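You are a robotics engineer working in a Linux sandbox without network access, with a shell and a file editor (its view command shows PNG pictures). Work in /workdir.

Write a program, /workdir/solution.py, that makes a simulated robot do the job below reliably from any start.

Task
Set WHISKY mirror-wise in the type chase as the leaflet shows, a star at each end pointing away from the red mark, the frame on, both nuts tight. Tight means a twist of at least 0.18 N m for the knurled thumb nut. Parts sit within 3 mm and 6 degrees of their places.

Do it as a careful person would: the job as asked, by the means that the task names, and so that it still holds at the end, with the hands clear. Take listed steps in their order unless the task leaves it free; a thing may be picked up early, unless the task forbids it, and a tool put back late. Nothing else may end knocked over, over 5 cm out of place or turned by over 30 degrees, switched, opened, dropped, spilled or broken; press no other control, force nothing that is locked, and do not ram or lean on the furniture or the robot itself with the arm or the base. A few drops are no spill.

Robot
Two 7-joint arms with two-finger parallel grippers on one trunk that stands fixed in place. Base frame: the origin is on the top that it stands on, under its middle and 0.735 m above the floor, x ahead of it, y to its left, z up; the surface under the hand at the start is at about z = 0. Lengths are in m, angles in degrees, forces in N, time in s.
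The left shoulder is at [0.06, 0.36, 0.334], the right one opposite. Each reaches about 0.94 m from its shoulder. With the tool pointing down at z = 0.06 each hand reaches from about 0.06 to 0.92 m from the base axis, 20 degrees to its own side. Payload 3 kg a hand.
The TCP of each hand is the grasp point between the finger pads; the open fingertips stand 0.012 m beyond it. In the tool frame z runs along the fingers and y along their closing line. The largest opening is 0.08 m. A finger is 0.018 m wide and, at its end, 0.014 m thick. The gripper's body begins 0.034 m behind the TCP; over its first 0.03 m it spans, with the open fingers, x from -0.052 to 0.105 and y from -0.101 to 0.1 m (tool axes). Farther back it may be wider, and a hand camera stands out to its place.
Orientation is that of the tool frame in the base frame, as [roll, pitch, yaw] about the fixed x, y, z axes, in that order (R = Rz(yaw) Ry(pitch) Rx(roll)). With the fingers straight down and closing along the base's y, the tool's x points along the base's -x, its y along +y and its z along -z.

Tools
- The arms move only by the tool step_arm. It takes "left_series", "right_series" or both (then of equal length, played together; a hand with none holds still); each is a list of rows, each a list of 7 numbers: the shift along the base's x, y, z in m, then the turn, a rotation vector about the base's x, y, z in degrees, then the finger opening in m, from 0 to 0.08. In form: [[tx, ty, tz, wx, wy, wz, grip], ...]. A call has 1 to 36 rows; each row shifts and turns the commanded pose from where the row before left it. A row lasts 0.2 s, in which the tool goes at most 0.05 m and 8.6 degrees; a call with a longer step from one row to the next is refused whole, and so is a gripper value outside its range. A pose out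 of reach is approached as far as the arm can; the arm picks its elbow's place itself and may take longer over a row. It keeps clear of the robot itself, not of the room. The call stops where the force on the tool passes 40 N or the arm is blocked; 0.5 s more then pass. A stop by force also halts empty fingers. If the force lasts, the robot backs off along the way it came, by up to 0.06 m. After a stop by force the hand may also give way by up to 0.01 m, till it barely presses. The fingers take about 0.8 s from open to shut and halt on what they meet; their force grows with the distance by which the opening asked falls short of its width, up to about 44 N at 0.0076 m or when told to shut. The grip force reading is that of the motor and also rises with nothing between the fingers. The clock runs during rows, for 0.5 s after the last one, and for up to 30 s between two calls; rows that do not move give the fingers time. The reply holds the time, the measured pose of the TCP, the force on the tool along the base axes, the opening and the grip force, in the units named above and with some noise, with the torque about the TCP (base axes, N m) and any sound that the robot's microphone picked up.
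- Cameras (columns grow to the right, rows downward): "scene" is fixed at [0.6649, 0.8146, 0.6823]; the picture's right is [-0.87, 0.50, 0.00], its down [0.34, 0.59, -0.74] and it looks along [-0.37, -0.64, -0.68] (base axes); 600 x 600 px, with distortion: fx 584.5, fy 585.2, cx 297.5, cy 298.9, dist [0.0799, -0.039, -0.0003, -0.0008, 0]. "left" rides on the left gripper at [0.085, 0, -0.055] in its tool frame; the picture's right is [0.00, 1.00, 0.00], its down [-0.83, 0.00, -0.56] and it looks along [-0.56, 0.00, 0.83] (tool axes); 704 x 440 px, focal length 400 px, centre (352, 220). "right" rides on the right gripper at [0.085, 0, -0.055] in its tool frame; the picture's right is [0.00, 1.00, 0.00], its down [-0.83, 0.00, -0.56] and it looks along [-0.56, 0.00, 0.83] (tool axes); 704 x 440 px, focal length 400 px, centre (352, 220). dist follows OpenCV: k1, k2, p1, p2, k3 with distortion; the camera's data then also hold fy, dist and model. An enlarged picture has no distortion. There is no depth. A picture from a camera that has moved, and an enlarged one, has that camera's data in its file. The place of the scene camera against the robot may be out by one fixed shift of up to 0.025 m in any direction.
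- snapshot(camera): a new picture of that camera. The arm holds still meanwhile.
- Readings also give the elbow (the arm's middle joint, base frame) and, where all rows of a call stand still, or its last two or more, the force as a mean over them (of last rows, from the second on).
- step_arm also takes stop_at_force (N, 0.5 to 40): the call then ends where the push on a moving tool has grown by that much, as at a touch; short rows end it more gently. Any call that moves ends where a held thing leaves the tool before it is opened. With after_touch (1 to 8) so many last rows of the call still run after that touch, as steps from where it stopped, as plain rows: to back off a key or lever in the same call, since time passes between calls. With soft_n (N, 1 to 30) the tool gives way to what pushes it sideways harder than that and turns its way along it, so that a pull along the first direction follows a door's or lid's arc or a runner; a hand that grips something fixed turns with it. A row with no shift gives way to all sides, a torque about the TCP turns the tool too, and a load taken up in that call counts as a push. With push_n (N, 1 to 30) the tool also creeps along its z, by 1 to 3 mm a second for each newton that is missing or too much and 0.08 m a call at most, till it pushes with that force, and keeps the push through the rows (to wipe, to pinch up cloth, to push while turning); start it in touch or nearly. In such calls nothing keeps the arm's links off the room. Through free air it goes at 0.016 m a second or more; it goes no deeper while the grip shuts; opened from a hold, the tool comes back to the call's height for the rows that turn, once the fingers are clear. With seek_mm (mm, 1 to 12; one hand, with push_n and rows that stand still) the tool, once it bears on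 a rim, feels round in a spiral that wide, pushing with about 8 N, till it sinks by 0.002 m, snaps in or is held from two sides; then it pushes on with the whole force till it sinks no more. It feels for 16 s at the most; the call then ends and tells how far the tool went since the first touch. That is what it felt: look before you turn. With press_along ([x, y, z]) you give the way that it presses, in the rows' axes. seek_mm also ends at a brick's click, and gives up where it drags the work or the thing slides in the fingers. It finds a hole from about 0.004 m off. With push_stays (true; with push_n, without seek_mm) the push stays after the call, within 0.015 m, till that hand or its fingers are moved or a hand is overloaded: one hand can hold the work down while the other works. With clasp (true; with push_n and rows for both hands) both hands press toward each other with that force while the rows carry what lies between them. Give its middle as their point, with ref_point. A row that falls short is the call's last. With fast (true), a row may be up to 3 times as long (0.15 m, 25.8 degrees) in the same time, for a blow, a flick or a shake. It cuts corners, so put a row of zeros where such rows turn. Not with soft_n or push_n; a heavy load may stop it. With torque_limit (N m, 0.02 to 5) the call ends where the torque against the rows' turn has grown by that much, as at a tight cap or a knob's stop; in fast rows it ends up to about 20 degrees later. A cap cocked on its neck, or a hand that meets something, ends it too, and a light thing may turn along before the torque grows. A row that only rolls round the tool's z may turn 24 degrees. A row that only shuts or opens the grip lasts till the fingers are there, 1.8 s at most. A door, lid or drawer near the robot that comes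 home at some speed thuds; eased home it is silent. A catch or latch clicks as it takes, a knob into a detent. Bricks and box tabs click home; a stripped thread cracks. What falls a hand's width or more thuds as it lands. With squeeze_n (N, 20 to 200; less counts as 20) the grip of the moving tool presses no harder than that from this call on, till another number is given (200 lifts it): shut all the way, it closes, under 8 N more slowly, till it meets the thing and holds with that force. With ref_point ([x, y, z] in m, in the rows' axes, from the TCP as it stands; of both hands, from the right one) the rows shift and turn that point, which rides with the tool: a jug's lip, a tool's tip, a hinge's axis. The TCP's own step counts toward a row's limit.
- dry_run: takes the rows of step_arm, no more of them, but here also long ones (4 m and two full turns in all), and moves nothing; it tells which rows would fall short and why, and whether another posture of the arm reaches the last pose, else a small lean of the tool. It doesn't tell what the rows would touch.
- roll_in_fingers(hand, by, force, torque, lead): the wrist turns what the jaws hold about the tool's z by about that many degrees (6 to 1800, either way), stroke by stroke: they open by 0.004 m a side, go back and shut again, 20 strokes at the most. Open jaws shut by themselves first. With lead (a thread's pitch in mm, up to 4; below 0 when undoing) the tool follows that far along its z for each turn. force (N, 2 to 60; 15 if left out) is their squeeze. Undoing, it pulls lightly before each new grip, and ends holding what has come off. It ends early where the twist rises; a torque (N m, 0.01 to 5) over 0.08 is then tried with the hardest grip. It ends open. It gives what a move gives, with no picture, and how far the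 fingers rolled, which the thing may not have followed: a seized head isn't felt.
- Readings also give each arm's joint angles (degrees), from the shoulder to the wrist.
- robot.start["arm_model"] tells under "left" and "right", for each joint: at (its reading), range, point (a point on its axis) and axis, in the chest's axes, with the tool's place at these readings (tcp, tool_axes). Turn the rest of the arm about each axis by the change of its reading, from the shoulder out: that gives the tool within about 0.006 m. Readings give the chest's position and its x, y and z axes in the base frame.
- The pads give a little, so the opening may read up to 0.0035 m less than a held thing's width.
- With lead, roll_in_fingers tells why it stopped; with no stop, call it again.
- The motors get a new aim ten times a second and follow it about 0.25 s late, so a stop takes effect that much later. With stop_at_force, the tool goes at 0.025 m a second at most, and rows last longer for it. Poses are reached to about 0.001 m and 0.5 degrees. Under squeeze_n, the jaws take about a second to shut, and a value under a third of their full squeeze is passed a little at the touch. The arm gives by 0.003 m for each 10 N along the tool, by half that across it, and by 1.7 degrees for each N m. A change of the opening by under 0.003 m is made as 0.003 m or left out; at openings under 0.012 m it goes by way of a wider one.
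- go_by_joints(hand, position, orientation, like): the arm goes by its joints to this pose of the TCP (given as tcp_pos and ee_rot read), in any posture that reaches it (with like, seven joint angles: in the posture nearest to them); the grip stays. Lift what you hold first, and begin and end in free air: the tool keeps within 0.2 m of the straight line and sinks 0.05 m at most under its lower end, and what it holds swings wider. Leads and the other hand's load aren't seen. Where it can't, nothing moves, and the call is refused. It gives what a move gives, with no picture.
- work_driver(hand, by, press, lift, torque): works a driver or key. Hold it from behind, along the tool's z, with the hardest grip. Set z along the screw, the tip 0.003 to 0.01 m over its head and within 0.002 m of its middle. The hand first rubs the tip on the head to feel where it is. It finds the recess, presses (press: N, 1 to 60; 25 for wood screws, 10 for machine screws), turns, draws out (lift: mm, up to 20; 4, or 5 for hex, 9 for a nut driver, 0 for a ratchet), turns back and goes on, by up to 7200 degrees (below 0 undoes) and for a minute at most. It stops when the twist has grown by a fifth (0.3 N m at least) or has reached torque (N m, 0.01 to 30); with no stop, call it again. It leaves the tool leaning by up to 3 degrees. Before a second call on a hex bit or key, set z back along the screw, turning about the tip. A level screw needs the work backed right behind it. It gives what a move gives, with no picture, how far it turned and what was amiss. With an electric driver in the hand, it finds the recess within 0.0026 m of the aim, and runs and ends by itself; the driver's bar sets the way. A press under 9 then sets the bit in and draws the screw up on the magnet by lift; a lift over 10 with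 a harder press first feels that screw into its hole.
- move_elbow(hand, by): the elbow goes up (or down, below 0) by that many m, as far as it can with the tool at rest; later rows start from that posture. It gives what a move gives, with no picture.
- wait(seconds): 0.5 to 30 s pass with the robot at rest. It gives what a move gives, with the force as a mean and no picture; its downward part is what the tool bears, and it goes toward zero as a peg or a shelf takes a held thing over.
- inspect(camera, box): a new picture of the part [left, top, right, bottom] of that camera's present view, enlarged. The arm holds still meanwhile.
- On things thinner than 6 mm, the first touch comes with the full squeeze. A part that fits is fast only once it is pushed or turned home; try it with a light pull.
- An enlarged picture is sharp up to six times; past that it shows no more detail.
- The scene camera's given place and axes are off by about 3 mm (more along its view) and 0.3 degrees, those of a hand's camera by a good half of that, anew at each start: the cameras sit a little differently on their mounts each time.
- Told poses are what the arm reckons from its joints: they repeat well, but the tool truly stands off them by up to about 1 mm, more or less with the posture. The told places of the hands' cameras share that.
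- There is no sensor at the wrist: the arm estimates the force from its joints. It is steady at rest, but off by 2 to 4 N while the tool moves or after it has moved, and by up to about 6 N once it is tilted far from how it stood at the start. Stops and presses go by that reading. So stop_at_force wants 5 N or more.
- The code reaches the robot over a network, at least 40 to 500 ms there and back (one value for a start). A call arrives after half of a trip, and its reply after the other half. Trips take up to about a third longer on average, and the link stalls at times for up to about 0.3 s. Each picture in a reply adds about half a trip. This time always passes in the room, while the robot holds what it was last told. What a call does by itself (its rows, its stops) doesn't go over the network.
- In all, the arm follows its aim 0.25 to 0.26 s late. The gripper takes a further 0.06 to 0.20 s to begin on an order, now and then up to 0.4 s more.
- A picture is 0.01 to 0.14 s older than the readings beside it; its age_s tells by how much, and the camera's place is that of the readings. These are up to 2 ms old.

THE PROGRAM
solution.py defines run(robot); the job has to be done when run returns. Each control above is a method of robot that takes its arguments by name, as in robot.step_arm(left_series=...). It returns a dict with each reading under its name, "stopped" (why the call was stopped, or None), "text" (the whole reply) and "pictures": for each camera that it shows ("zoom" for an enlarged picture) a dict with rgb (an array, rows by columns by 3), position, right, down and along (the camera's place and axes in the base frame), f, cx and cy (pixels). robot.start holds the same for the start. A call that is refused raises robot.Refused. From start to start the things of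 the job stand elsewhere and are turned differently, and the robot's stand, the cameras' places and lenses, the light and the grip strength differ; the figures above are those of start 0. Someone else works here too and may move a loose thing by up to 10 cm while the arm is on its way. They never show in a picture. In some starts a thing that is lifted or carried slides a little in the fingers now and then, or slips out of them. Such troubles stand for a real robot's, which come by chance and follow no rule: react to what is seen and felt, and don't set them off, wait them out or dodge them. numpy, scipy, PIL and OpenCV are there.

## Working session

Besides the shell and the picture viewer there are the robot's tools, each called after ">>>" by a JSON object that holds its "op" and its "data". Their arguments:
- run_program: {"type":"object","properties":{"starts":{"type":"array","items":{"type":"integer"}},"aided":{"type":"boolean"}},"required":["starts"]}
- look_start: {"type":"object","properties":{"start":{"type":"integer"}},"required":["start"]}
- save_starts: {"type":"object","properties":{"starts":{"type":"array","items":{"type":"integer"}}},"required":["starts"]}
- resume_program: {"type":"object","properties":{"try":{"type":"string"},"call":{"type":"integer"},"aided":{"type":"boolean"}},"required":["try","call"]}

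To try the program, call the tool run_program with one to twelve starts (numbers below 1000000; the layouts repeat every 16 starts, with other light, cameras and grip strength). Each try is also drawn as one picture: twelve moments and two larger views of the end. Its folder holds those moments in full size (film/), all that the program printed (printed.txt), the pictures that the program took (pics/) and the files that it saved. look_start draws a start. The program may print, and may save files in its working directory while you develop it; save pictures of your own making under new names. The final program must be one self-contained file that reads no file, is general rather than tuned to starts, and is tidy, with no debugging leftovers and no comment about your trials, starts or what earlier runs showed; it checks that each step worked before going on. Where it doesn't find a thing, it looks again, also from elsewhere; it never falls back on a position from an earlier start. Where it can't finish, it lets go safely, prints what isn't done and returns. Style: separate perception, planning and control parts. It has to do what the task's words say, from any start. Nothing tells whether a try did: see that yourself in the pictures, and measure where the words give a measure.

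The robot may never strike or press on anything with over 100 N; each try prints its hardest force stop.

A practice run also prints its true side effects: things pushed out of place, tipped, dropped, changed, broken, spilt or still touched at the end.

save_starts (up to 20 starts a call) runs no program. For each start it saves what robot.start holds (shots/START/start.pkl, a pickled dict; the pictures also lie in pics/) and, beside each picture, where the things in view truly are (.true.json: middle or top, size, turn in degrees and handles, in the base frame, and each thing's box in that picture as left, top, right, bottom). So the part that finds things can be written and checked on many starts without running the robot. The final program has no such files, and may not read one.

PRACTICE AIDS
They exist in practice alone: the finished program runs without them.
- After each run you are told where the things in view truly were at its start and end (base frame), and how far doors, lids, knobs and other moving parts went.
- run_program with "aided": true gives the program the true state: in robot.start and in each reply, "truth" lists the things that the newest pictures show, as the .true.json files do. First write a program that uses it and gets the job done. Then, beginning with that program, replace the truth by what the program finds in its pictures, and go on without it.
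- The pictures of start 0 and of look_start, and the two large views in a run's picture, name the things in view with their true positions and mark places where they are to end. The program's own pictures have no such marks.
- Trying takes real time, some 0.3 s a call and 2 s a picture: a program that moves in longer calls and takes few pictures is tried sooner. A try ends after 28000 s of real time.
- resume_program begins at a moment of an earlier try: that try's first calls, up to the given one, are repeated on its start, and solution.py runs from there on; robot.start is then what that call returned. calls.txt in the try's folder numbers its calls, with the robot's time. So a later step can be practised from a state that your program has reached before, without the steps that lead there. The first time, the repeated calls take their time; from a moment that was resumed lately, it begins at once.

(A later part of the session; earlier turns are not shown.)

```bash
cd /workdir; sed -n 1,400p src/b_perception.py
```

```text
# ======================================================================================
# Perception
# ======================================================================================

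UP = (0.0, 0.0, 1.0)
BRIGHT, DARK, EITHER = 1, -1, 0

# The outcome of an edge fit. For each of the six freedoms, support is the share of the
# telling edges that was found in the pictures.
Fit = namedtuple("Fit", "pose support matches")


class View:
    """A picture with its camera. The mount corrects the camera's told pose."""

    def __init__(self, picture, mount, hidden_by=(), calibrated=False):
        axes = np.column_stack([picture["right"], picture["down"], picture["along"]])
        self.told = np.eye(4)
        self.told[:3, :3] = Rotation.from_matrix(axes).as_matrix()
        self.told[:3, 3] = 1000 * np.asarray(picture["position"])
        self.mount, self.calibrated = mount, calibrated
        self.focal = picture["f"]
        self.centre = np.array([picture["cx"], picture["cy"]]) - 0.5
        self.image = cv2.GaussianBlur(np.asarray(picture["rgb"], np.float32), (0, 0), 0.7)
        self.hidden_by = list(hidden_by)

    @property
    def pose(self):
        return self.told @ self.mount

    def project(self, points):
        """Pixels and depths of points in the base frame."""
        local = transform(inverse(self.pose), points)
        depth = np.maximum(local[..., 2], 1e-3)
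        return local[..., :2] / depth[..., None] * self.focal + self.centre, depth

    def shows(self, points, boxes=(), border=2):
        """Which points lie in the picture with no box before them."""
        pixels, _ = self.project(points)
        size = np.array(self.image.shape[1::-1])
        free = np.all((pixels >= border) & (pixels <= size - 1 - border), axis=-1)
        for box in [*self.hidden_by, *boxes]:
            to_box = inverse(box.pose)
            eye = transform(to_box, self.pose[:3, 3])
            ray = transform(to_box, points) - eye
            ray[np.abs(ray) < 1e-9] = 1e-9
            a, b = (box.low + 0.3 - eye) / ray, (box.high - 0.3 - eye) / ray
            enter, leave = np.minimum(a, b).max(axis=-1), np.maximum(a, b).min(axis=-1)
            free &= ~((enter < leave) & (enter < 1) & (leave > 0))
        return free

    def sample(self, pixels):
        return cv2.remap(self.image, pixels.astype(np.float32), None, cv2.INTER_LINEAR,
                         borderMode=cv2.BORDER_REPLICATE)

    def rectify(self, grid, boxes=()):
        """The colours at a grid of points, and where they are valid."""
        pixels, depth = self.project(grid)
        cell = np.linalg.norm(grid[0, 1] - grid[0, 0]) * self.focal / np.median(depth)
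        image = cv2.GaussianBlur(self.image, (0, 0), cell / 3) if 2 < cell < 60 else self.image
        colours = cv2.remap(image, pixels.astype(np.float32), None, cv2.INTER_LINEAR,
                            borderMode=cv2.BORDER_REPLICATE)
        return colours, self.shows(grid, boxes)


def grid_on(plane, half_x, half_y, step):
    """Points on a pose's x-y plane; x grows with the column and y with the row."""
    nx, ny = int(half_x / step), int(half_y / step)
    x, y = np.meshgrid(np.arange(-nx, nx + 1) * step, np.arange(-ny, ny + 1) * step)
    return transform(plane, np.stack([x, y, np.zeros_like(x)], axis=-1))


# ---- Wire models. A row holds a point, its edge's direction, the side from which the edge
# ---- can be seen, and whether the face to its left is the brighter or the darker one.

def edge(start, end, facing=UP, shade=EITHER, spacing=3.0, trim=0.5):
    start, end = np.array(start, float), np.array(end, float)
    length = np.linalg.norm(end - start)
    count = max(1, round(length / spacing))
    along = trim + (np.arange(count) + 0.5) / count * (length - 2 * trim)
    way = (end - start) / length
    return np.array([[*(start + s * way), *way, *facing, shade] for s in along])


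def rectangle(length, width, z, shade=EITHER, spacing=4.0):
    corners = [(sx * length / 2, sy * width / 2, z)
               for sx, sy in ((-1, -1), (1, -1), (1, 1), (-1, 1))]
    return np.vstack([edge(corners[i - 1], corners[i], UP, shade, spacing / (2 - i % 2))
                      for i in range(4)])


def circle(x, radius, z, shade=EITHER, count=16):
    turn = np.arange(count) * 2 * np.pi / count
    return np.array([[x + radius * c, radius * s, z, -s, c, 0, *UP, shade]
                     for c, s in zip(np.cos(turn), np.sin(turn))])


def glyph_edges(kind):
    """The bright relief against the black top: its base on the near side, its top beyond."""
    outline, rows = GLYPHS[kind], []
    for a, b in zip(outline, outline[1:] + outline[:1]):
        if np.hypot(b[0] - a[0], b[1] - a[1]) > 1.5:
            out = np.array([b[1] - a[1], a[0] - b[0], 0.0])
            rows += [edge((*a, BODY_TOP), (*b, BODY_TOP), out, BRIGHT, 1.5, 0.3),
                     edge((*a, GLYPH_TOP), (*b, GLYPH_TOP), -out, BRIGHT, 1.5, 0.3)]
    return np.vstack(rows)


def type_edges(kind):
    half, rows = TYPE_WIDTH[kind] / 2, []
    for side, end in product((-1, 1), (-1, 1)):
        x, facing = side * half, (side, 0, 0)
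        rows += [edge((x, end * BODY_DEPTH / 2, FOOT_TOP + 2),
                      (x, end * BODY_DEPTH / 2, BODY_TOP - 1), facing),
                 edge((x, end * FOOT_DEPTH / 2, 1), (x, end * FOOT_DEPTH / 2, FOOT_TOP - 1), facing),
                 edge((x, 0, 0.2), (x, end * (FOOT_DEPTH / 2 - 1), 0.2), facing, spacing=1.5)]
    top = rectangle(2 * half, BODY_DEPTH, BODY_TOP, DARK, 2.5)
    return np.vstack([glyph_edges(kind), top, *rows])


def chase_edges():
    end, near, far, top = CHASE[0] / 2, CHASE[1] / 2, CHASE[1] / 2 + TAB[1], CHASE[2]
    mark = [(-MARK[0], MARK[1], top), (MARK[0], MARK[1], top), (0, MARK[2], top)]
    tab = [(side * TAB[0] / 2, y, TAB[2])
           for side, y in ((1, near), (1, far), (-1, far), (-1, near))]
    rows = [rectangle(*CHASE[:2], top), rectangle(*POCKET, top)]
    rows += [edge(a, b, trim=1.5) for a, b in zip(tab, tab[1:])]
    rows += [edge(mark[i - 1], mark[i], spacing=1.5, trim=1) for i in range(3)]
    for side in (-1, 1):
        face = [(side * end, y, z) for y, z in ((-near, top), (-near, 0), (near, 0), (near, top))]
        rows += [edge(a, b, (side, 0, 0), trim=1.5) for a, b in zip(face, face[1:])]
        rows += [circle(side * STUD_X, 2, STUD_TOP, count=8)]
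    return np.vstack(rows)


def frame_edges():
    top = FRAME[2]
    return np.vstack([rectangle(*FRAME[:2], top), rectangle(*WINDOW, top),
                      circle(STUD_X, FRAME_HOLE, top), circle(-STUD_X, FRAME_HOLE, top)])


def nut_edges():
    knurl = circle(0, NUT_RADIUS, NUT_COLLAR[1], count=32)
    knurl[:, 6:9] = knurl[:, :3] * (1, 1, 0)
    return np.vstack([circle(0, NUT_FACE, NUT_HEIGHT, count=48),
                      circle(0, NUT_BORE, NUT_HEIGHT, count=24), knurl])


def collar_edges():
    """The ring that a nut shows when it lies upside down."""
    return circle(0, NUT_COLLAR[0], NUT_HEIGHT, count=32)


def leaflet_edges():
    half, lean = LEAFLET_WIDTH / 2, pose_of(roll=-LEAFLET_LEAN)
    corners = transform(lean, [(-half, 0, 200), (-half, 0, 3), (half, 0, 3), (half, 0, 200)])
    return np.vstack([edge(a, b, spacing=8) for a, b in zip(corners, corners[1:])])


def face_edges(box):
    """The outlines of a box's six faces."""
    rows = []
    for axis, side in product(range(3), (0, 1)):
        ends = np.array([box.low, box.high])
        corners = [ends[np.roll((side, a, b), axis), range(3)]
                   for a, b in ((0, 0), (1, 0), (1, 1), (0, 1))]
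        facing = np.eye(3)[axis] * (2 * side - 1)
        rows += [edge(corners[i - 1], corners[i], facing, spacing=5) for i in range(4)]
    return np.vstack(rows)


@lru_cache(maxsize=None)
def edges_all_round(kind):
    """The wire model of a part that may lie in any way."""
    if kind == "frame":
        return frame_edges()[::2]
    if kind == "nut":
        under = np.vstack([circle(0, NUT_BORE, 0, count=10), circle(0, NUT_COLLAR[0], 0),
                           circle(0, NUT_RADIUS, NUT_COLLAR[1], count=24)])
        under[:, 8] = -1
        rims = np.vstack([circle(0, NUT_RADIUS, z, count=24) for z in (NUT_COLLAR[1], NUT_HEIGHT)]
                         + [circle(0, NUT_COLLAR[0], 0)])
        rims[:, 6:9] = rims[:, :3] * (1, 1, 0) / np.linalg.norm(rims[:, :2], axis=1, keepdims=True)
        return np.vstack([circle(0, NUT_FACE, NUT_HEIGHT, count=24),
                          circle(0, NUT_BORE, NUT_HEIGHT, count=10), under, rims])
    origin, width = np.eye(4), TYPE_WIDTH[kind]
    body = face_edges(block(origin, width, BODY_DEPTH, BODY_TOP, FOOT_TOP))
    foot = face_edges(block(origin, width, FOOT_DEPTH, FOOT_TOP))
    outline = [(*corner, GLYPH_TOP) for corner in GLYPHS[kind]]
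    glyph = [edge(a, b, spacing=5) for a, b in zip(outline, outline[1:] + outline[:1])
             if np.linalg.norm(np.subtract(a, b)) > 4]
    return np.vstack([body[body[:, 8] >= 0], foot[foot[:, 8] <= 0], *glyph])


@lru_cache(maxsize=None)
def edges_of(kind):
    makers = {"chase": chase_edges, "frame": frame_edges, "nut": nut_edges,
              "collar": collar_edges, "leaflet": leaflet_edges}
    return makers[kind]() if kind in makers else type_edges(kind)


def model_of(part):
    """The wire model of a part with its members."""
    rows = [edges_all_round(part.kind) if tilt_of(part.pose) > 45 else edges_of(part.kind)]
    for member in part.members:
        own, turn = edges_of(member.kind), member.pose[:3, :3].T
        rows.append(np.hstack([transform(member.pose, own[:, :3]), own[:, 3:6] @ turn,
                               own[:, 6:9] @ turn, own[:, 9:]]))
    return np.vstack(rows)


# ---- Fitting a wire model to the edges in pictures

def edge_profiles(view, part, spread, boxes, steps):
    """Edge strength across each visible point of the model, and how the pose moves it."""
    rows = model_of(part)
    turn = part.pose[:3, :3]
    points, way = transform(part.pose, rows[:, :3]), rows[:, 3:6] @ turn.T
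    faces_eye = np.sum((rows[:, 6:9] @ turn.T) * (view.pose[:3, 3] - points), axis=1) > 0
    own = [] if part.kind in ("nut", "collar", "leaflet") else boxes_of(part)
    own += [box for member in members_of(part) for box in boxes_of(member)]
    seen = faces_eye & view.shows(points, [*own, *boxes], border=4)
    if not seen.any():
        return None
    rows, points, way = rows[seen], points[seen], way[seen]
    pixels, depth = view.project(points)
    tangent = view.project(points + 0.1 * way)[0] - pixels
    tangent /= np.linalg.norm(tangent, axis=1, keepdims=True) + 1e-9
    normal = np.column_stack([tangent[:, 1], -tangent[:, 0]])
    per_mm = view.focal / depth
    slopes = np.column_stack([
        np.sum((view.project(transform(part.pose @ pose_of(*nudge), rows[:, :3]))[0] - pixels)
               * normal, axis=1) / per_mm / 0.01 for nudge in 0.01 * np.eye(6)])
    reach = np.max(np.linalg.norm(slopes * spread, axis=1)) + 1.0
    offsets = np.linspace(-reach, reach, steps)
    across = pixels[:, None] + (offsets * per_mm[:, None])[..., None] * normal[:, None]
    change = sum(view.sample(across + k * tangent[:, None] + 0.7 * normal[:, None])
                 - view.sample(across + k * tangent[:, None] - 0.7 * normal[:, None])
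                 for k in (-2, -1, 0, 1, 2)) / 7
    strength = np.linalg.norm(change, axis=2) / np.sqrt(3)
    strength[change.sum(axis=2) * rows[:, 9:] < 0] = 0
    left, mid, right = strength[:, :-2], strength[:, 1:-1], strength[:, 2:]
    weight = np.where((mid > left) & (mid >= right), mid ** 2 / (mid ** 2 + 3.0 ** 2), 0)
    bend = np.minimum(left - 2 * mid + right, -1e-6)
    place = offsets[1:-1] + np.clip((left - right) / (2 * bend), -1, 1) * (offsets[1] - offsets[0])
    best = np.argsort(-weight, axis=1)[:, :12]
    return dict(local=rows[:, :3], pixels=pixels, normal=normal, per_mm=per_mm, slopes=slopes,
                place=np.take_along_axis(place, best, 1), weight=np.take_along_axis(weight, best, 1))


def agreement(found, moves, blur):
    """For each move of the pose and each point: how well an edge lies at the moved point."""
    miss = (moves @ found["slopes"].T)[..., None] - found["place"]
    return found["weight"] * np.exp(-0.5 * (miss / blur) ** 2)


def best_move(found, spread, blur):
    """Search the whole spread for the move that lays most points on edges."""
    random = np.random.default_rng(0)
    reach = np.abs(found["place"]).max()
    offsets = np.linspace(-reach, reach, 161)
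    width = max(blur, reach / 5)
    moves = np.vstack([np.zeros(6), random.uniform(-1, 1, (1500, 6)) * spread])
    scale = np.sqrt(np.mean(found["slopes"] ** 2, axis=0)) + 1e-9
    rows = np.arange(len(found["slopes"]))
    for _ in range(5):
        miss = offsets[:, None, None] - found["place"]
        table = (found["weight"] * np.exp(-0.5 * (miss / width) ** 2)).max(axis=2)
        index = np.rint((moves @ found["slopes"].T + reach) / (offsets[1] - offsets[0]))
        score = table[np.clip(index, 0, 160).astype(int), rows].sum(axis=1)
        leaders = moves[np.argsort(-score)[:40]]
        scatter = random.normal(size=(1000, 6)) * np.minimum(width / scale, spread)
        scatter *= random.random((1000, 6)) < 0.5
        moves = np.vstack([leaders, np.clip(np.repeat(leaders, 25, 0) + scatter, -spread, spread)])
        width = max(blur, width * 0.6)
    return moves[0]


def fit_edges(views, part, spread, boxes=(), blur=0.25):
    """Move a part, by up to spread along and about its own axes, onto its edges in the views."""
    spread = np.asarray(spread, float)
    pose, support, matches = part.pose, np.zeros(6), []
    for coarse in (True, False):
        each = [(view, edge_profiles(view, replace(part, pose=pose), spread * coarse, boxes,
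                                     160 if coarse else 40)) for view in views]
        each = [(view, one) for view, one in each if one]
        if not each:
            return Fit(pose, np.zeros(6), [])
        found = {key: np.concatenate([one[key] for _, one in each]) for key in each[0][1]}
        slopes, rows = found["slopes"], np.arange(len(found["slopes"]))
        move = best_move(found, spread, blur) if coarse else np.zeros(6)
        stiffness = np.diag((blur / np.maximum(spread, 1e-6)) ** 2)
        for width in blur * np.array([2, 1.5, 1, 1, 1]):
            fits = agreement(found, move, width)
            weight, place = fits.max(axis=1), found["place"][rows, fits.argmax(axis=1)]
            move = np.linalg.solve(slopes.T * weight @ slopes + stiffness, slopes.T @ (weight * place))
        pose = pose @ pose_of(*move)
        support = weight @ slopes ** 2 / (np.sum(slopes ** 2, axis=0) + 1.0)
        targets = found["pixels"] + (place * found["per_mm"])[:, None] * found["normal"]
        ends = np.cumsum([len(one["local"]) for _, one in each])[:-1]
        pieces = [np.split(column, ends) for column in (
            found["local"], targets, found["normal"] / found["per_mm"][:, None], weight)]
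        matches = list(zip([view for view, _ in each], *pieces))
    return Fit(pose, support, matches)


def calibrate(fits, pose, mount):
    """The camera's mount and the part's pose that explain fits made from several sides."""
    values = np.zeros(9)

    def misses(values):
        rows = [values[3:] * (0.3, 0.3, 0.3, 2.5, 2.5, 2.5)]
        for view, local, targets, normal, weight in (m for fit in fits for m in fit.matches):
            view.mount = mount @ pose_of(*values[3:])
            placed = transform(pose @ pose_of(*values[:2], yaw=values[2]), local)
            rows.append(np.sqrt(weight) * np.sum((view.project(placed)[0] - targets) * normal, 1))
        return np.concatenate(rows)

    for _ in range(3):
        now = misses(values)
        slopes = np.column_stack([(misses(values + 0.01 * e) - now) / 0.01 for e in np.eye(9)])
        values -= np.linalg.lstsq(slopes, now, rcond=None)[0]
    return mount @ pose_of(*values[3:]), pose @ pose_of(*values[:2], yaw=values[2])


# ---- Finding things in pictures from above

def peaks_of(image, radius, least, most=60):
    """Rows and columns of an image's local maxima, highest first."""
    top = cv2.dilate(image, np.ones((2 * radius + 1,) * 2, np.uint8))
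    rows, columns = np.nonzero((image == top) & (image > least))
    order = np.argsort(-image[rows, columns])[:most]
    return list(zip(rows[order], columns[order]))


def filled(outline, yaw, half, step):
    """A turned outline, drawn smoothly on a square grid."""
    size, fine = 2 * half + 1, 8
    points = transform(pose_of(yaw=yaw), [(x, y, 0) for x, y in outline])[:, :2]
    canvas = np.zeros((size * fine, size * fine), np.uint8)
    cv2.fillPoly(canvas, [np.rint(((points / step + half + 0.5) * fine - 0.5) * 16).astype(np.int32)],
                 255, shift=4)
    return cv2.resize(canvas, (size, size), interpolation=cv2.INTER_AREA).astype(np.float32) / 255


def oblong(length, width, x=0.0, y=0.0):
    return [(x + sx * length / 2, y + sy * width / 2)
            for sx, sy in ((-1, -1), (1, -1), (1, 1), (-1, 1))]


@lru_cache(maxsize=None)
def glyph_bank():
    """Each glyph on its black top at every turn, on a 1 mm grid, ready for correlation."""
    labels, patterns, masks = [], [], []
    for kind, outline in GLYPHS.items():
        for yaw in range(0, PERIOD.get(kind, 360), 6):
            mask = filled(oblong(TYPE_WIDTH[kind] - 1.5, BODY_DEPTH - 1), yaw, 17, 1.0).ravel()
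            pattern = cv2.GaussianBlur(filled(outline, yaw, 17, 1.0), (0, 0), 0.7).ravel()
            pattern = pattern - pattern @ mask / mask.sum()
            labels.append((kind, yaw))
            patterns.append(pattern * mask / np.sqrt(pattern ** 2 @ mask))
            masks.append(mask)
    return labels, np.array(patterns), np.array(masks)


def read_glyph(view, x, y, base=0.0, reach=5):
    """The type that best explains the picture round a place; it stands at the height base."""
    grid = grid_on(pose_of(x, y, base + GLYPH_TOP - 0.7), 17 + reach, 17 + reach, 1.0)
    colours, valid = view.rectify(grid)
    grey = np.sqrt(colours[..., :2].mean(axis=2))
    patches = np.lib.stride_tricks.sliding_window_view(grey - grey.mean(), (35, 35)).reshape(-1, 35 * 35)
    labels, patterns, masks = glyph_bank()
    spread = patches ** 2 @ masks.T - (patches @ masks.T) ** 2 / masks.sum(axis=1)
    scores = patches @ patterns.T / np.sqrt(spread + 0.05 * masks.sum(axis=1))
    place, best = np.unravel_index(scores.argmax(), scores.shape)
    row, column = divmod(place, 2 * reach + 1)
    whole = valid[row + 9:row + 26, column + 9:column + 26].all()
    kind, yaw = labels[best]
    return Part(kind, pose_of(x + column - reach, y + row - reach, base, yaw=yaw),
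                float(scores[place, best]) * whole)


def ground_of(view, z, step):
    """A grid at the height z that covers the near part of what a view shows."""
    size = np.array(view.image.shape[1::-1])
    rays = (np.array([(0, 0), (1, 0), (0, 1), (1, 1)]) * size - view.centre) / view.focal
    rays = np.column_stack([rays, np.ones(4)]) @ view.pose[:3, :3].T
    eye = view.pose[:3, 3]
    drop = eye[2] - z
    reach = rays[:, :2] * drop / np.maximum(-rays[:, 2:], np.linalg.norm(rays[:, :2], axis=1)[:, None] / 1.6)
    low, high = reach.min(axis=0), reach.max(axis=0)
    return grid_on(pose_of(*(eye[:2] + (low + high) / 2), z), *((high - low) / 2 + 2 * step), step)


def disc(radius, inner=-1.0):
    span = np.arange(-int(radius), int(radius) + 1)
    distance = np.hypot(*np.meshgrid(span, span))
    shape = ((distance <= radius) & (distance > inner)).astype(np.float32)
    return shape / shape.sum()
```

```bash
cd /workdir; sed -n 400,744p src/b_perception.py
```

```text
def mean_over(image, kernel):
    return cv2.filter2D(image, -1, kernel, borderType=cv2.BORDER_REPLICATE)


def find_types(view, base=0.0):
    """The upright types in a view."""
    grid = ground_of(view, base + GLYPH_TOP - 0.7, 1.0)
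    colours, valid = view.rectify(grid)
    level = np.log(colours[..., :2].mean(axis=2) + 8)
    detail = np.abs(level - cv2.GaussianBlur(level, (0, 0), 2.0))
    busy = mean_over(np.minimum(detail, 0.3), disc(8)) * valid
    found = [read_glyph(view, *grid[spot][:2], base) for spot in peaks_of(busy, 5, 0.05)]
    fits = [(part, fit_edges([view], part, (1.5, 1.5, 0, 0, 0, 5), blur=0.35))
            for part in distinct(found) if part.score > 0.72]
    return [Part(part.kind, fit.pose, part.score + fit.support[:2].mean())
            for part, fit in fits if fit.support[:2].min() > 0.38]


def tints(colours):
    """How much bluer and how much redder than the wooden top each colour is."""
    red, green, blue = np.moveaxis(np.log(colours + 4), -1, 0)
    return blue - red, red - green


def find_nuts(view, base=0.0):
    """The nuts in a view: even grey discs with a dark bore and an edge all round."""
    grid = ground_of(view, base + NUT_HEIGHT, 1.0)
    colours, valid = view.rectify(grid)
    level = np.log(colours.mean(axis=2) + 8)
    ring = disc(10.5, 5.0)
    face = mean_over(level, ring)
    rough = np.sqrt(np.maximum(mean_over(level ** 2, ring) - face ** 2, 0))
    bore = face - mean_over(level, disc(2.0))
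    grey = (mean_over(tints(colours)[0], ring) > -0.55) & (bore > 0.6) & (rough < 0.25)
    score = bore / (rough + 0.08) * grey * (mean_over(valid.astype(np.float32), disc(12)) > 0.97)
    found = []
    for spot in peaks_of(score.astype(np.float32), 8, 2.0, 8):
        guess = Part("nut", pose_of(*grid[spot][:2], base))
        fit = fit_edges([view], guess, (1.5, 1.5, 0, 0, 0, 0), blur=0.6)
        found.append(Part("nut", fit.pose, float(fit.support[:2].min())))
    return distinct([part for part in found if part.score > 0.5])


def is_upside_down(views, part):
    """Whether what was taken for an upright nut shows its collar."""
    return part.kind == "nut" and fit_edges(
        views, Part("collar", part.pose), (1, 1, 0, 0, 0, 0), blur=0.5).support[:2].mean() > 0.28


def distinct(parts, gap=12.0):
    """Of the parts found at one place, the best."""
    kept = []
    for part in sorted(parts, key=lambda part: -part.score):
        if all(apart(part.pose, other.pose) > gap for other in kept):
            kept.append(part)
    return kept


def top_view(views, z, step):
    """The views joined on a level grid; each cell comes from the steepest view of it."""
    corners = np.vstack([ground_of(view, z, 50)[::1, ::1].reshape(-1, 3) for view in views])
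    low, high = corners.min(axis=0), corners.max(axis=0)
    grid = grid_on(pose_of(*(low + high) / 2), *((high - low) / 2)[:2], step)
    joined, nearest = np.zeros(grid.shape, np.float32), np.full(grid.shape[:2], np.inf)
    for view in views:
        colours, valid = view.rectify(grid)
        slant = np.linalg.norm(grid[..., :2] - view.pose[:2, 3], axis=-1) / view.pose[2, 3]
        better = valid & (slant < nearest)
        joined[better], nearest[better] = colours[better], slant[better]
    return grid, joined, np.isfinite(nearest)


def find_shape(grid, likeness, valid, inside, outside, turns):
    """Where outlines lie best: likeness is to be high in the one set and low in the other."""
    step = np.linalg.norm(grid[0, 1] - grid[0, 0])
    half = int(np.linalg.norm(np.vstack(inside + outside), axis=1).max() / step) + 1
    signed = ((likeness - 0.5) * valid).astype(np.float32)
    best, pose = -np.inf, None
    for yaw in turns:
        high, low = (sum(filled(outline, yaw, half, step) for outline in outlines)
                     for outlines in (inside, outside))
        score = cv2.filter2D(signed, -1, high / high.sum() - low / low.sum(),
                             borderType=cv2.BORDER_CONSTANT)
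        spot = np.unravel_index(score.argmax(), score.shape)
        if score[spot] > best:
            best, pose = float(score[spot]), pose_of(*grid[spot][:2], yaw=yaw)
    return pose, best


def material_maps(views, z, step=3.0):
    """A level grid, where it is seen, and how grey, how red and how light each cell is."""
    grid, colours, valid = top_view(views, z, step)
    cool, red = tints(colours)
    light = np.log(colours.mean(axis=2) + 4)
    warm = valid & (cool <= np.median(cool[valid]))
    return (grid, valid, np.clip((cool - np.median(cool[warm]) - 0.2) / 0.3, 0, 1),
            np.clip((red - np.median(red[warm]) - 0.25) / 0.25, 0, 1), light - np.median(light[warm]))


def find_chase(views):
    """The chase: a grey bar with a tab on one side and the red mark on the other."""
    grid, valid, grey, red, _ = material_maps(views, CHASE[2])
    length, width = CHASE[:2]
    inside = [oblong(length - 6, 6, y=side * (width / 2 - 4)) for side in (-1, 1)]
    outside = [oblong(length, 8, y=side * (width / 2 + 8)) for side in (-1, 1)]
    outside += 3 * [oblong(8, width, x=side * (length / 2 + 8)) for side in (-1, 1)]
    inside += 3 * [oblong(8, width - 6, x=side * (length / 2 - 6)) for side in (-1, 1)]
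    pose, score = find_shape(grid, grey, valid, inside, outside, range(0, 180, 3))
    fit = fit_edges(views, Part("chase", pose), (6, 6, 0, 0, 0, 2.5), blur=0.6)
    poses = [fit.pose, fit.pose @ pose_of(yaw=180)]
    marks = [redness(views, transform(pose, [(0, -24.5, CHASE[2])])) for pose in poses]
    if score < 0.45 or abs(marks[0] - marks[1]) < 0.3:
        return None
    return Part("chase", poses[int(np.argmax(marks))], score)


def confirm(views, part, spread, boxes=(), least=0.36):
    """A part at its corrected pose if it is about where it is thought to be, or None."""
    fit = fit_edges(views, part, spread, boxes, blur=0.6)
    return replace(part, pose=fit.pose) if fit.support[:2].mean() > least else None


def find_in_place(views, part, boxes):
    """A part at its corrected pose if it sits about at its place in the chase, or None."""
    if part.kind == "nut":
        return confirm(views, Part("nut", raised(part.pose, 3)), (1, 1, 4, 1, 1, 0), boxes, 0.6)
    if part.kind == "frame":
        return confirm(views, part, (3, 2, 0, 0, 0, 1), boxes, 0.6)
    for view in views:
        glyph = read_glyph(view, *part.pose[:3, 3], reach=6)
        if (glyph.kind == part.kind and glyph.score > 0.72
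                and min(turn_between(pose, part.pose) for pose in twins_of(glyph)) < 10):
            return confirm(views, part, (6, 2, 0, 0, 0, 3), boxes, 0.3)
    return None


def redness(views, points):
    """The mean redness at some points, over the views that show them."""
    seen = [tints(view.sample(view.project(points)[0][None]))[1][0][view.shows(points)]
            for view in views]
    seen = np.concatenate(seen)
    return float(seen.mean()) if len(seen) else 0.0


def find_frame(views):
    """The frame: an orange bar with a long window, on its rest or on the top.

    Its score tells how well it fits as lying flat.
    """
    grid, valid, _, red, _ = material_maps(views, REST[2] + FRAME[2])
    length, width = FRAME[:2]
    inside = [oblong(length - 4, 7, y=side * 16.5) for side in (-1, 1)]
    inside += [oblong(36, width - 4, x=side * 111) for side in (-1, 1)]
    outside = [oblong(length, 8, y=side * (width / 2 + 9)) for side in (-1, 1)]
    outside += 3 * [oblong(8, width, x=side * (length / 2 + 9)) for side in (-1, 1)]
    pose, score = find_shape(grid, red, valid, inside, outside, range(0, 180, 3))
    if score < 0.4:
        return None
    fits = [fit_edges(views, Part("frame", raised(pose, base)), (8, 8, 0, 0, 0, 2.5), blur=0.6)
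            for base in (REST[2], 0.0)]
    return max((Part("frame", fit.pose, fit.support[:2].mean()) for fit in fits),
               key=lambda part: part.score)


def find_leaflet(views):
    """The leaflet, by the line along which its white sheet stands on the wood."""
    grid, valid, grey, _, light = material_maps(views, 0.0, 4.0)
    paper = grey * np.clip((light + 0.6) / 0.3, 0, 1)
    inside = [oblong(LEAFLET_WIDTH - 10, 10, y=9)]
    outside = [oblong(LEAFLET_WIDTH, 12, y=-10)]
    outside += 3 * [oblong(24, 10, x=side * (LEAFLET_WIDTH / 2 + 22), y=9) for side in (-1, 1)]
    pose, score = find_shape(grid, paper, valid, inside, outside, range(0, 360, 3))
    if score < 0.5:
        return None
    return Part("leaflet", fit_edges(views, Part("leaflet", pose), (12, 8, 0, 0, 0, 2.5), blur=1.0).pose, score)


# ---- Finding things that have fallen, and may lie in any way

class Outlines:
    """The edges in a view that the known parts do not explain."""
    DIRECTIONS = 12

    def __init__(self, view, known):
        self.view = view
        level = 16 * np.sqrt(view.image + 8)
        slopes = np.stack([cv2.Sobel(level, cv2.CV_32F, *order) for order in ((1, 0), (0, 1))])
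        channel = np.linalg.norm(slopes, axis=0).argmax(axis=2)[None, ..., None]
        dx, dy = np.take_along_axis(slopes, channel, axis=3)[..., 0]
        least = max(16.0, 3 * np.median(np.hypot(dx, dy)))
        edges = cv2.Canny(dx.astype(np.int16), dy.astype(np.int16), least, 1.8 * least, L2gradient=True)
        for part in known:
            if part.kind == "chase":    # things may lie on it, so only its own lines are wiped
                for pixel in view.project(transform(part.pose, edges_of("chase")[:, :3]))[0]:
                    cv2.circle(edges, np.clip(pixel, -9, 9999).astype(int), 4, 0, -1)
            else:
                for box in boxes_of(part):
                    pixels = np.clip(view.project(corners_of(box, 2.0))[0], -9999, 9999)
                    cv2.fillConvexPoly(edges, cv2.convexHull(pixels.astype(np.int32)), 0)
        self.edges, self.angle = edges > 0, np.arctan2(dx, -dy)
        self.distances = np.array([cv2.distanceTransform(
            np.uint8(~self.edges | (np.abs(np.cos(self.angle - angle)) < 0.95)), cv2.DIST_L2, 3)
            for angle in np.arange(self.DIRECTIONS) * np.pi / self.DIRECTIONS], np.float16)

    def clutter(self, grid):
        """At points of a level grid: how much edge lies round them in the rarer direction."""
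        spread = 14 * self.view.focal / self.view.pose[2, 3] / 4
        waves = self.edges[..., None] * np.dstack([np.ones_like(self.angle), np.cos(2 * self.angle),
                                                   np.sin(2 * self.angle)])
        waves = cv2.resize(waves, None, fx=0.25, fy=0.25, interpolation=cv2.INTER_AREA)
        waves = cv2.GaussianBlur(waves, (0, 0), spread)
        amount = waves[..., 0] - np.linalg.norm(waves[..., 1:], axis=2)
        pixels = (self.view.project(grid)[0] / 4).astype(np.float32)
        return cv2.remap(amount, pixels, None, cv2.INTER_LINEAR)

    def match(self, rows, poses, blur):
        """For each pose of a wire model: how much of it lies on edges, and how much is in view."""
        local = (inverse(self.view.pose) @ poses).astype(np.float32)
        points, way, facing = (local[:, :3, :3] @ rows[:, i:i + 3].T.astype(np.float32) for i in (0, 3, 6))
        points += local[:, :3, 3:]
        depth = points[:, 2]
        rays = points / depth[:, None]
        tangent = way[:, :2] - rays[:, :2] * way[:, 2:]
        weight = np.clip(-4 * np.sum(facing * rays, axis=1), 0, 1) * np.linalg.norm(tangent, axis=1)
        direction = np.rint(np.arctan2(tangent[:, 1], tangent[:, 0]) / np.pi * self.DIRECTIONS).astype(int)
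        column, row = (np.clip(np.rint(rays[:, i] * self.view.focal + self.view.centre[i]), 0,
                               self.edges.shape[1 - i] - 1).astype(int) for i in (0, 1))
        miss = self.distances[direction % self.DIRECTIONS, row, column] * depth / self.view.focal
        return np.sum(weight / (1 + (miss / blur) ** 2), axis=1), weight.sum(axis=1)


def middle_of(kind):
    return np.array([0, 0, {"frame": FRAME[2], "nut": NUT_HEIGHT}.get(kind, GLYPH_TOP) / 2])


def jolted(poses, kind, shift, turn, random):
    """Poses moved by chance; each turns about the part's middle."""
    result, middle = poses.copy(), middle_of(kind)
    size = random.random((len(poses), 1)) + 0.15
    turns = Rotation.from_rotvec(random.normal(size=(len(poses), 3)) * size * turn, degrees=True)
    result[:, :3, :3] = poses[:, :3, :3] @ turns.as_matrix()
    result[:, :3, 3] += (poses - result)[:, :3, :3] @ middle
    result[:, :3, 3] += random.normal(size=(len(poses), 3)) * size * shift
    return result


def search_pose(outlines, kind, poses):
    """From many guesses, climb to the pose that lays most of a part's outline on edges."""
    random, rows = np.random.default_rng(0), edges_all_round(kind)
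    turn = np.array([4.0, 0.7, 0.7]) if kind == "frame" else 4.0

    def rate(poses, blur):
        hit, seen = np.sum([one.match(rows, poses, blur) for one in outlines], axis=0)
        lowest = (poses[:, 2, :3] @ rows[:, :3].T).min(axis=1) + poses[:, 2, 3]
        return hit - (0.4 + 0.1 * np.maximum(-2 - lowest, 0)) * seen

    for count, blur in zip((160, 120, 90, 60, 40, 25, 12, 6, 3),
                           (3, 2.5, 2, 1.6, 1.3, 1, 0.8, 0.7, 0.7)):
        poses = poses[np.argsort(-rate(poses, blur))[:count]]
        for _ in range(2):
            broods = np.repeat(poses, 600 // count + 6, 0)
            broods = jolted(broods, kind, 0.6 * blur, turn * blur, random).reshape(count, -1, 4, 4)
            broods = np.concatenate([poses[:, None], broods], axis=1)
            scores = rate(broods.reshape(-1, 4, 4), blur).reshape(count, -1)
            poses = broods[range(count), scores.argmax(axis=1)]
    return poses[rate(poses, blur).argmax()]


def guesses_at(kind, spot, count=4000):
    """Poses by chance round a spot. Half of a small part's poses lie square on some side."""
    random = np.random.default_rng(0)
    if kind == "frame":
        turns = Rotation.from_euler("xyz", random.normal(
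            (0, 0, yaw_of(spot)), (20, 8, 2), (count, 3)), degrees=True).as_matrix()
    else:
        angles = np.column_stack([90 * random.integers(4, size=(count, 2)), 360 * random.random(count)])
        turns = Rotation.from_euler("zxz", angles, degrees=True).as_matrix()
        turns[::2] = Rotation.random(count // 2, random_state=0).as_matrix()
    middles = np.column_stack([random.normal(spot[:2, 3], 5, (count, 2)), random.uniform(5, 60, count)])
    poses = np.tile(np.eye(4), (count, 1, 1))
    poses[:, :3, :3], poses[:, :3, 3] = turns, middles - turns @ middle_of(kind)
    return poses


def fit_fallen(outlines, kind, spot, known):
    """The way for a part to lie at a spot that best explains the three nearest views."""
    near = sorted(outlines, key=lambda one: (not one.view.shows(spot[:3, 3], border=30),
                                             apart(one.view.pose, spot)))[:3]
    part = Part(kind, search_pose(near, kind, guesses_at(kind, spot)))
    fit = fit_edges([one.view for one in near], part, (1.5, 1.5, 1.5, 2, 2, 2), all_boxes(known), blur=0.6)
    return Part(kind, fit.pose, fit.support[:3].mean(), fallen=True)


def find_fallen_frame(views, known, flat):
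    """The frame as it leans or lies on something, if that fits better than lying flat."""
    part = fit_fallen([Outlines(view, known) for view in views], "frame", flat.pose, known)
    differs = tilt_of(part.pose) > 3 or abs(part.pose[2, 3] - flat.pose[2, 3]) > 4
    return part if differs and part.score > flat.score + 0.1 else flat


def find_fallen(views, known, wanted, least):
    """Types and nuts, counted by their kinds, at places where the views show something unknown."""
    outlines = [Outlines(view, known) for view in views]
    chase = next(part.pose for part in known if part.kind == "chase")
    grid = grid_on(at_height(chase, 18), 500, 400, 3.0)
    seen = np.array([view.shows(grid, border=30) for view in views])
    clutter = np.sum([one.clutter(grid) for one in outlines] * seen, axis=0) / (seen.sum(axis=0) + 0.3)
    candidates, found = [], []
    for peak, kind in product(peaks_of(clutter.astype(np.float32), 5, 0.01, len(wanted) + 7), wanted):
        candidates.append(fit_fallen(outlines, kind, pose_of(*grid[peak]), known))
        candidates[-1].score += 4 * min(clutter[peak], 0.05)
    for part in sorted(candidates, key=lambda part: -part.score):
        lacking = wanted[part.kind] > sum(other.kind == part.kind for other in found)
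        middle = part.pose @ pose_of(*middle_of(part.kind))
        if lacking and part.score > least and all(
                apart(middle, other.pose @ pose_of(*middle_of(other.kind))) > 15 for other in found):
            found.append(part)
    return found


# ---- Measuring a loose part from close by

def measure_upright(view, part):
    """The exact pose of an upright part, or None if it is not about where it is thought to be."""
    guess = part
    if part.kind in GLYPHS:
        guess = read_glyph(view, *part.pose[:2, 3], reach=12)
        guess.pose = min(twins_of(guess), key=lambda pose: turn_between(pose, part.pose))
        if guess.kind != part.kind or guess.score < 0.6 or turn_between(guess.pose, part.pose) > 15:
            return None
    spread = {"nut": (12, 12, 0, 0, 0, 0), "frame": (9, 9, 0, 0, 0, 2)}
    fit = fit_edges([view], guess, spread.get(part.kind, (2, 2, 0, 0, 0, 6)))
    return fit.pose if min(fit.support[:2]) > 0.25 and max(fit.support[:2]) > 0.4 else None


def measure_fallen(view, part, boxes):
    """The same for a fallen part. One view does not tell its height, so that is kept."""
    fit = fit_edges([view], part, (4, 4, 4, 2, 2, 2), boxes, blur=0.5)
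    if fit.support[:3].mean() < 0.3:
        return None
    was, now = (transform(pose, middle_of(part.kind)) for pose in (part.pose, fit.pose))
    sight = now - view.pose[:3, 3]
    return pose_of(*now - was + sight * (was - now)[2] / sight[2]) @ part.pose
```

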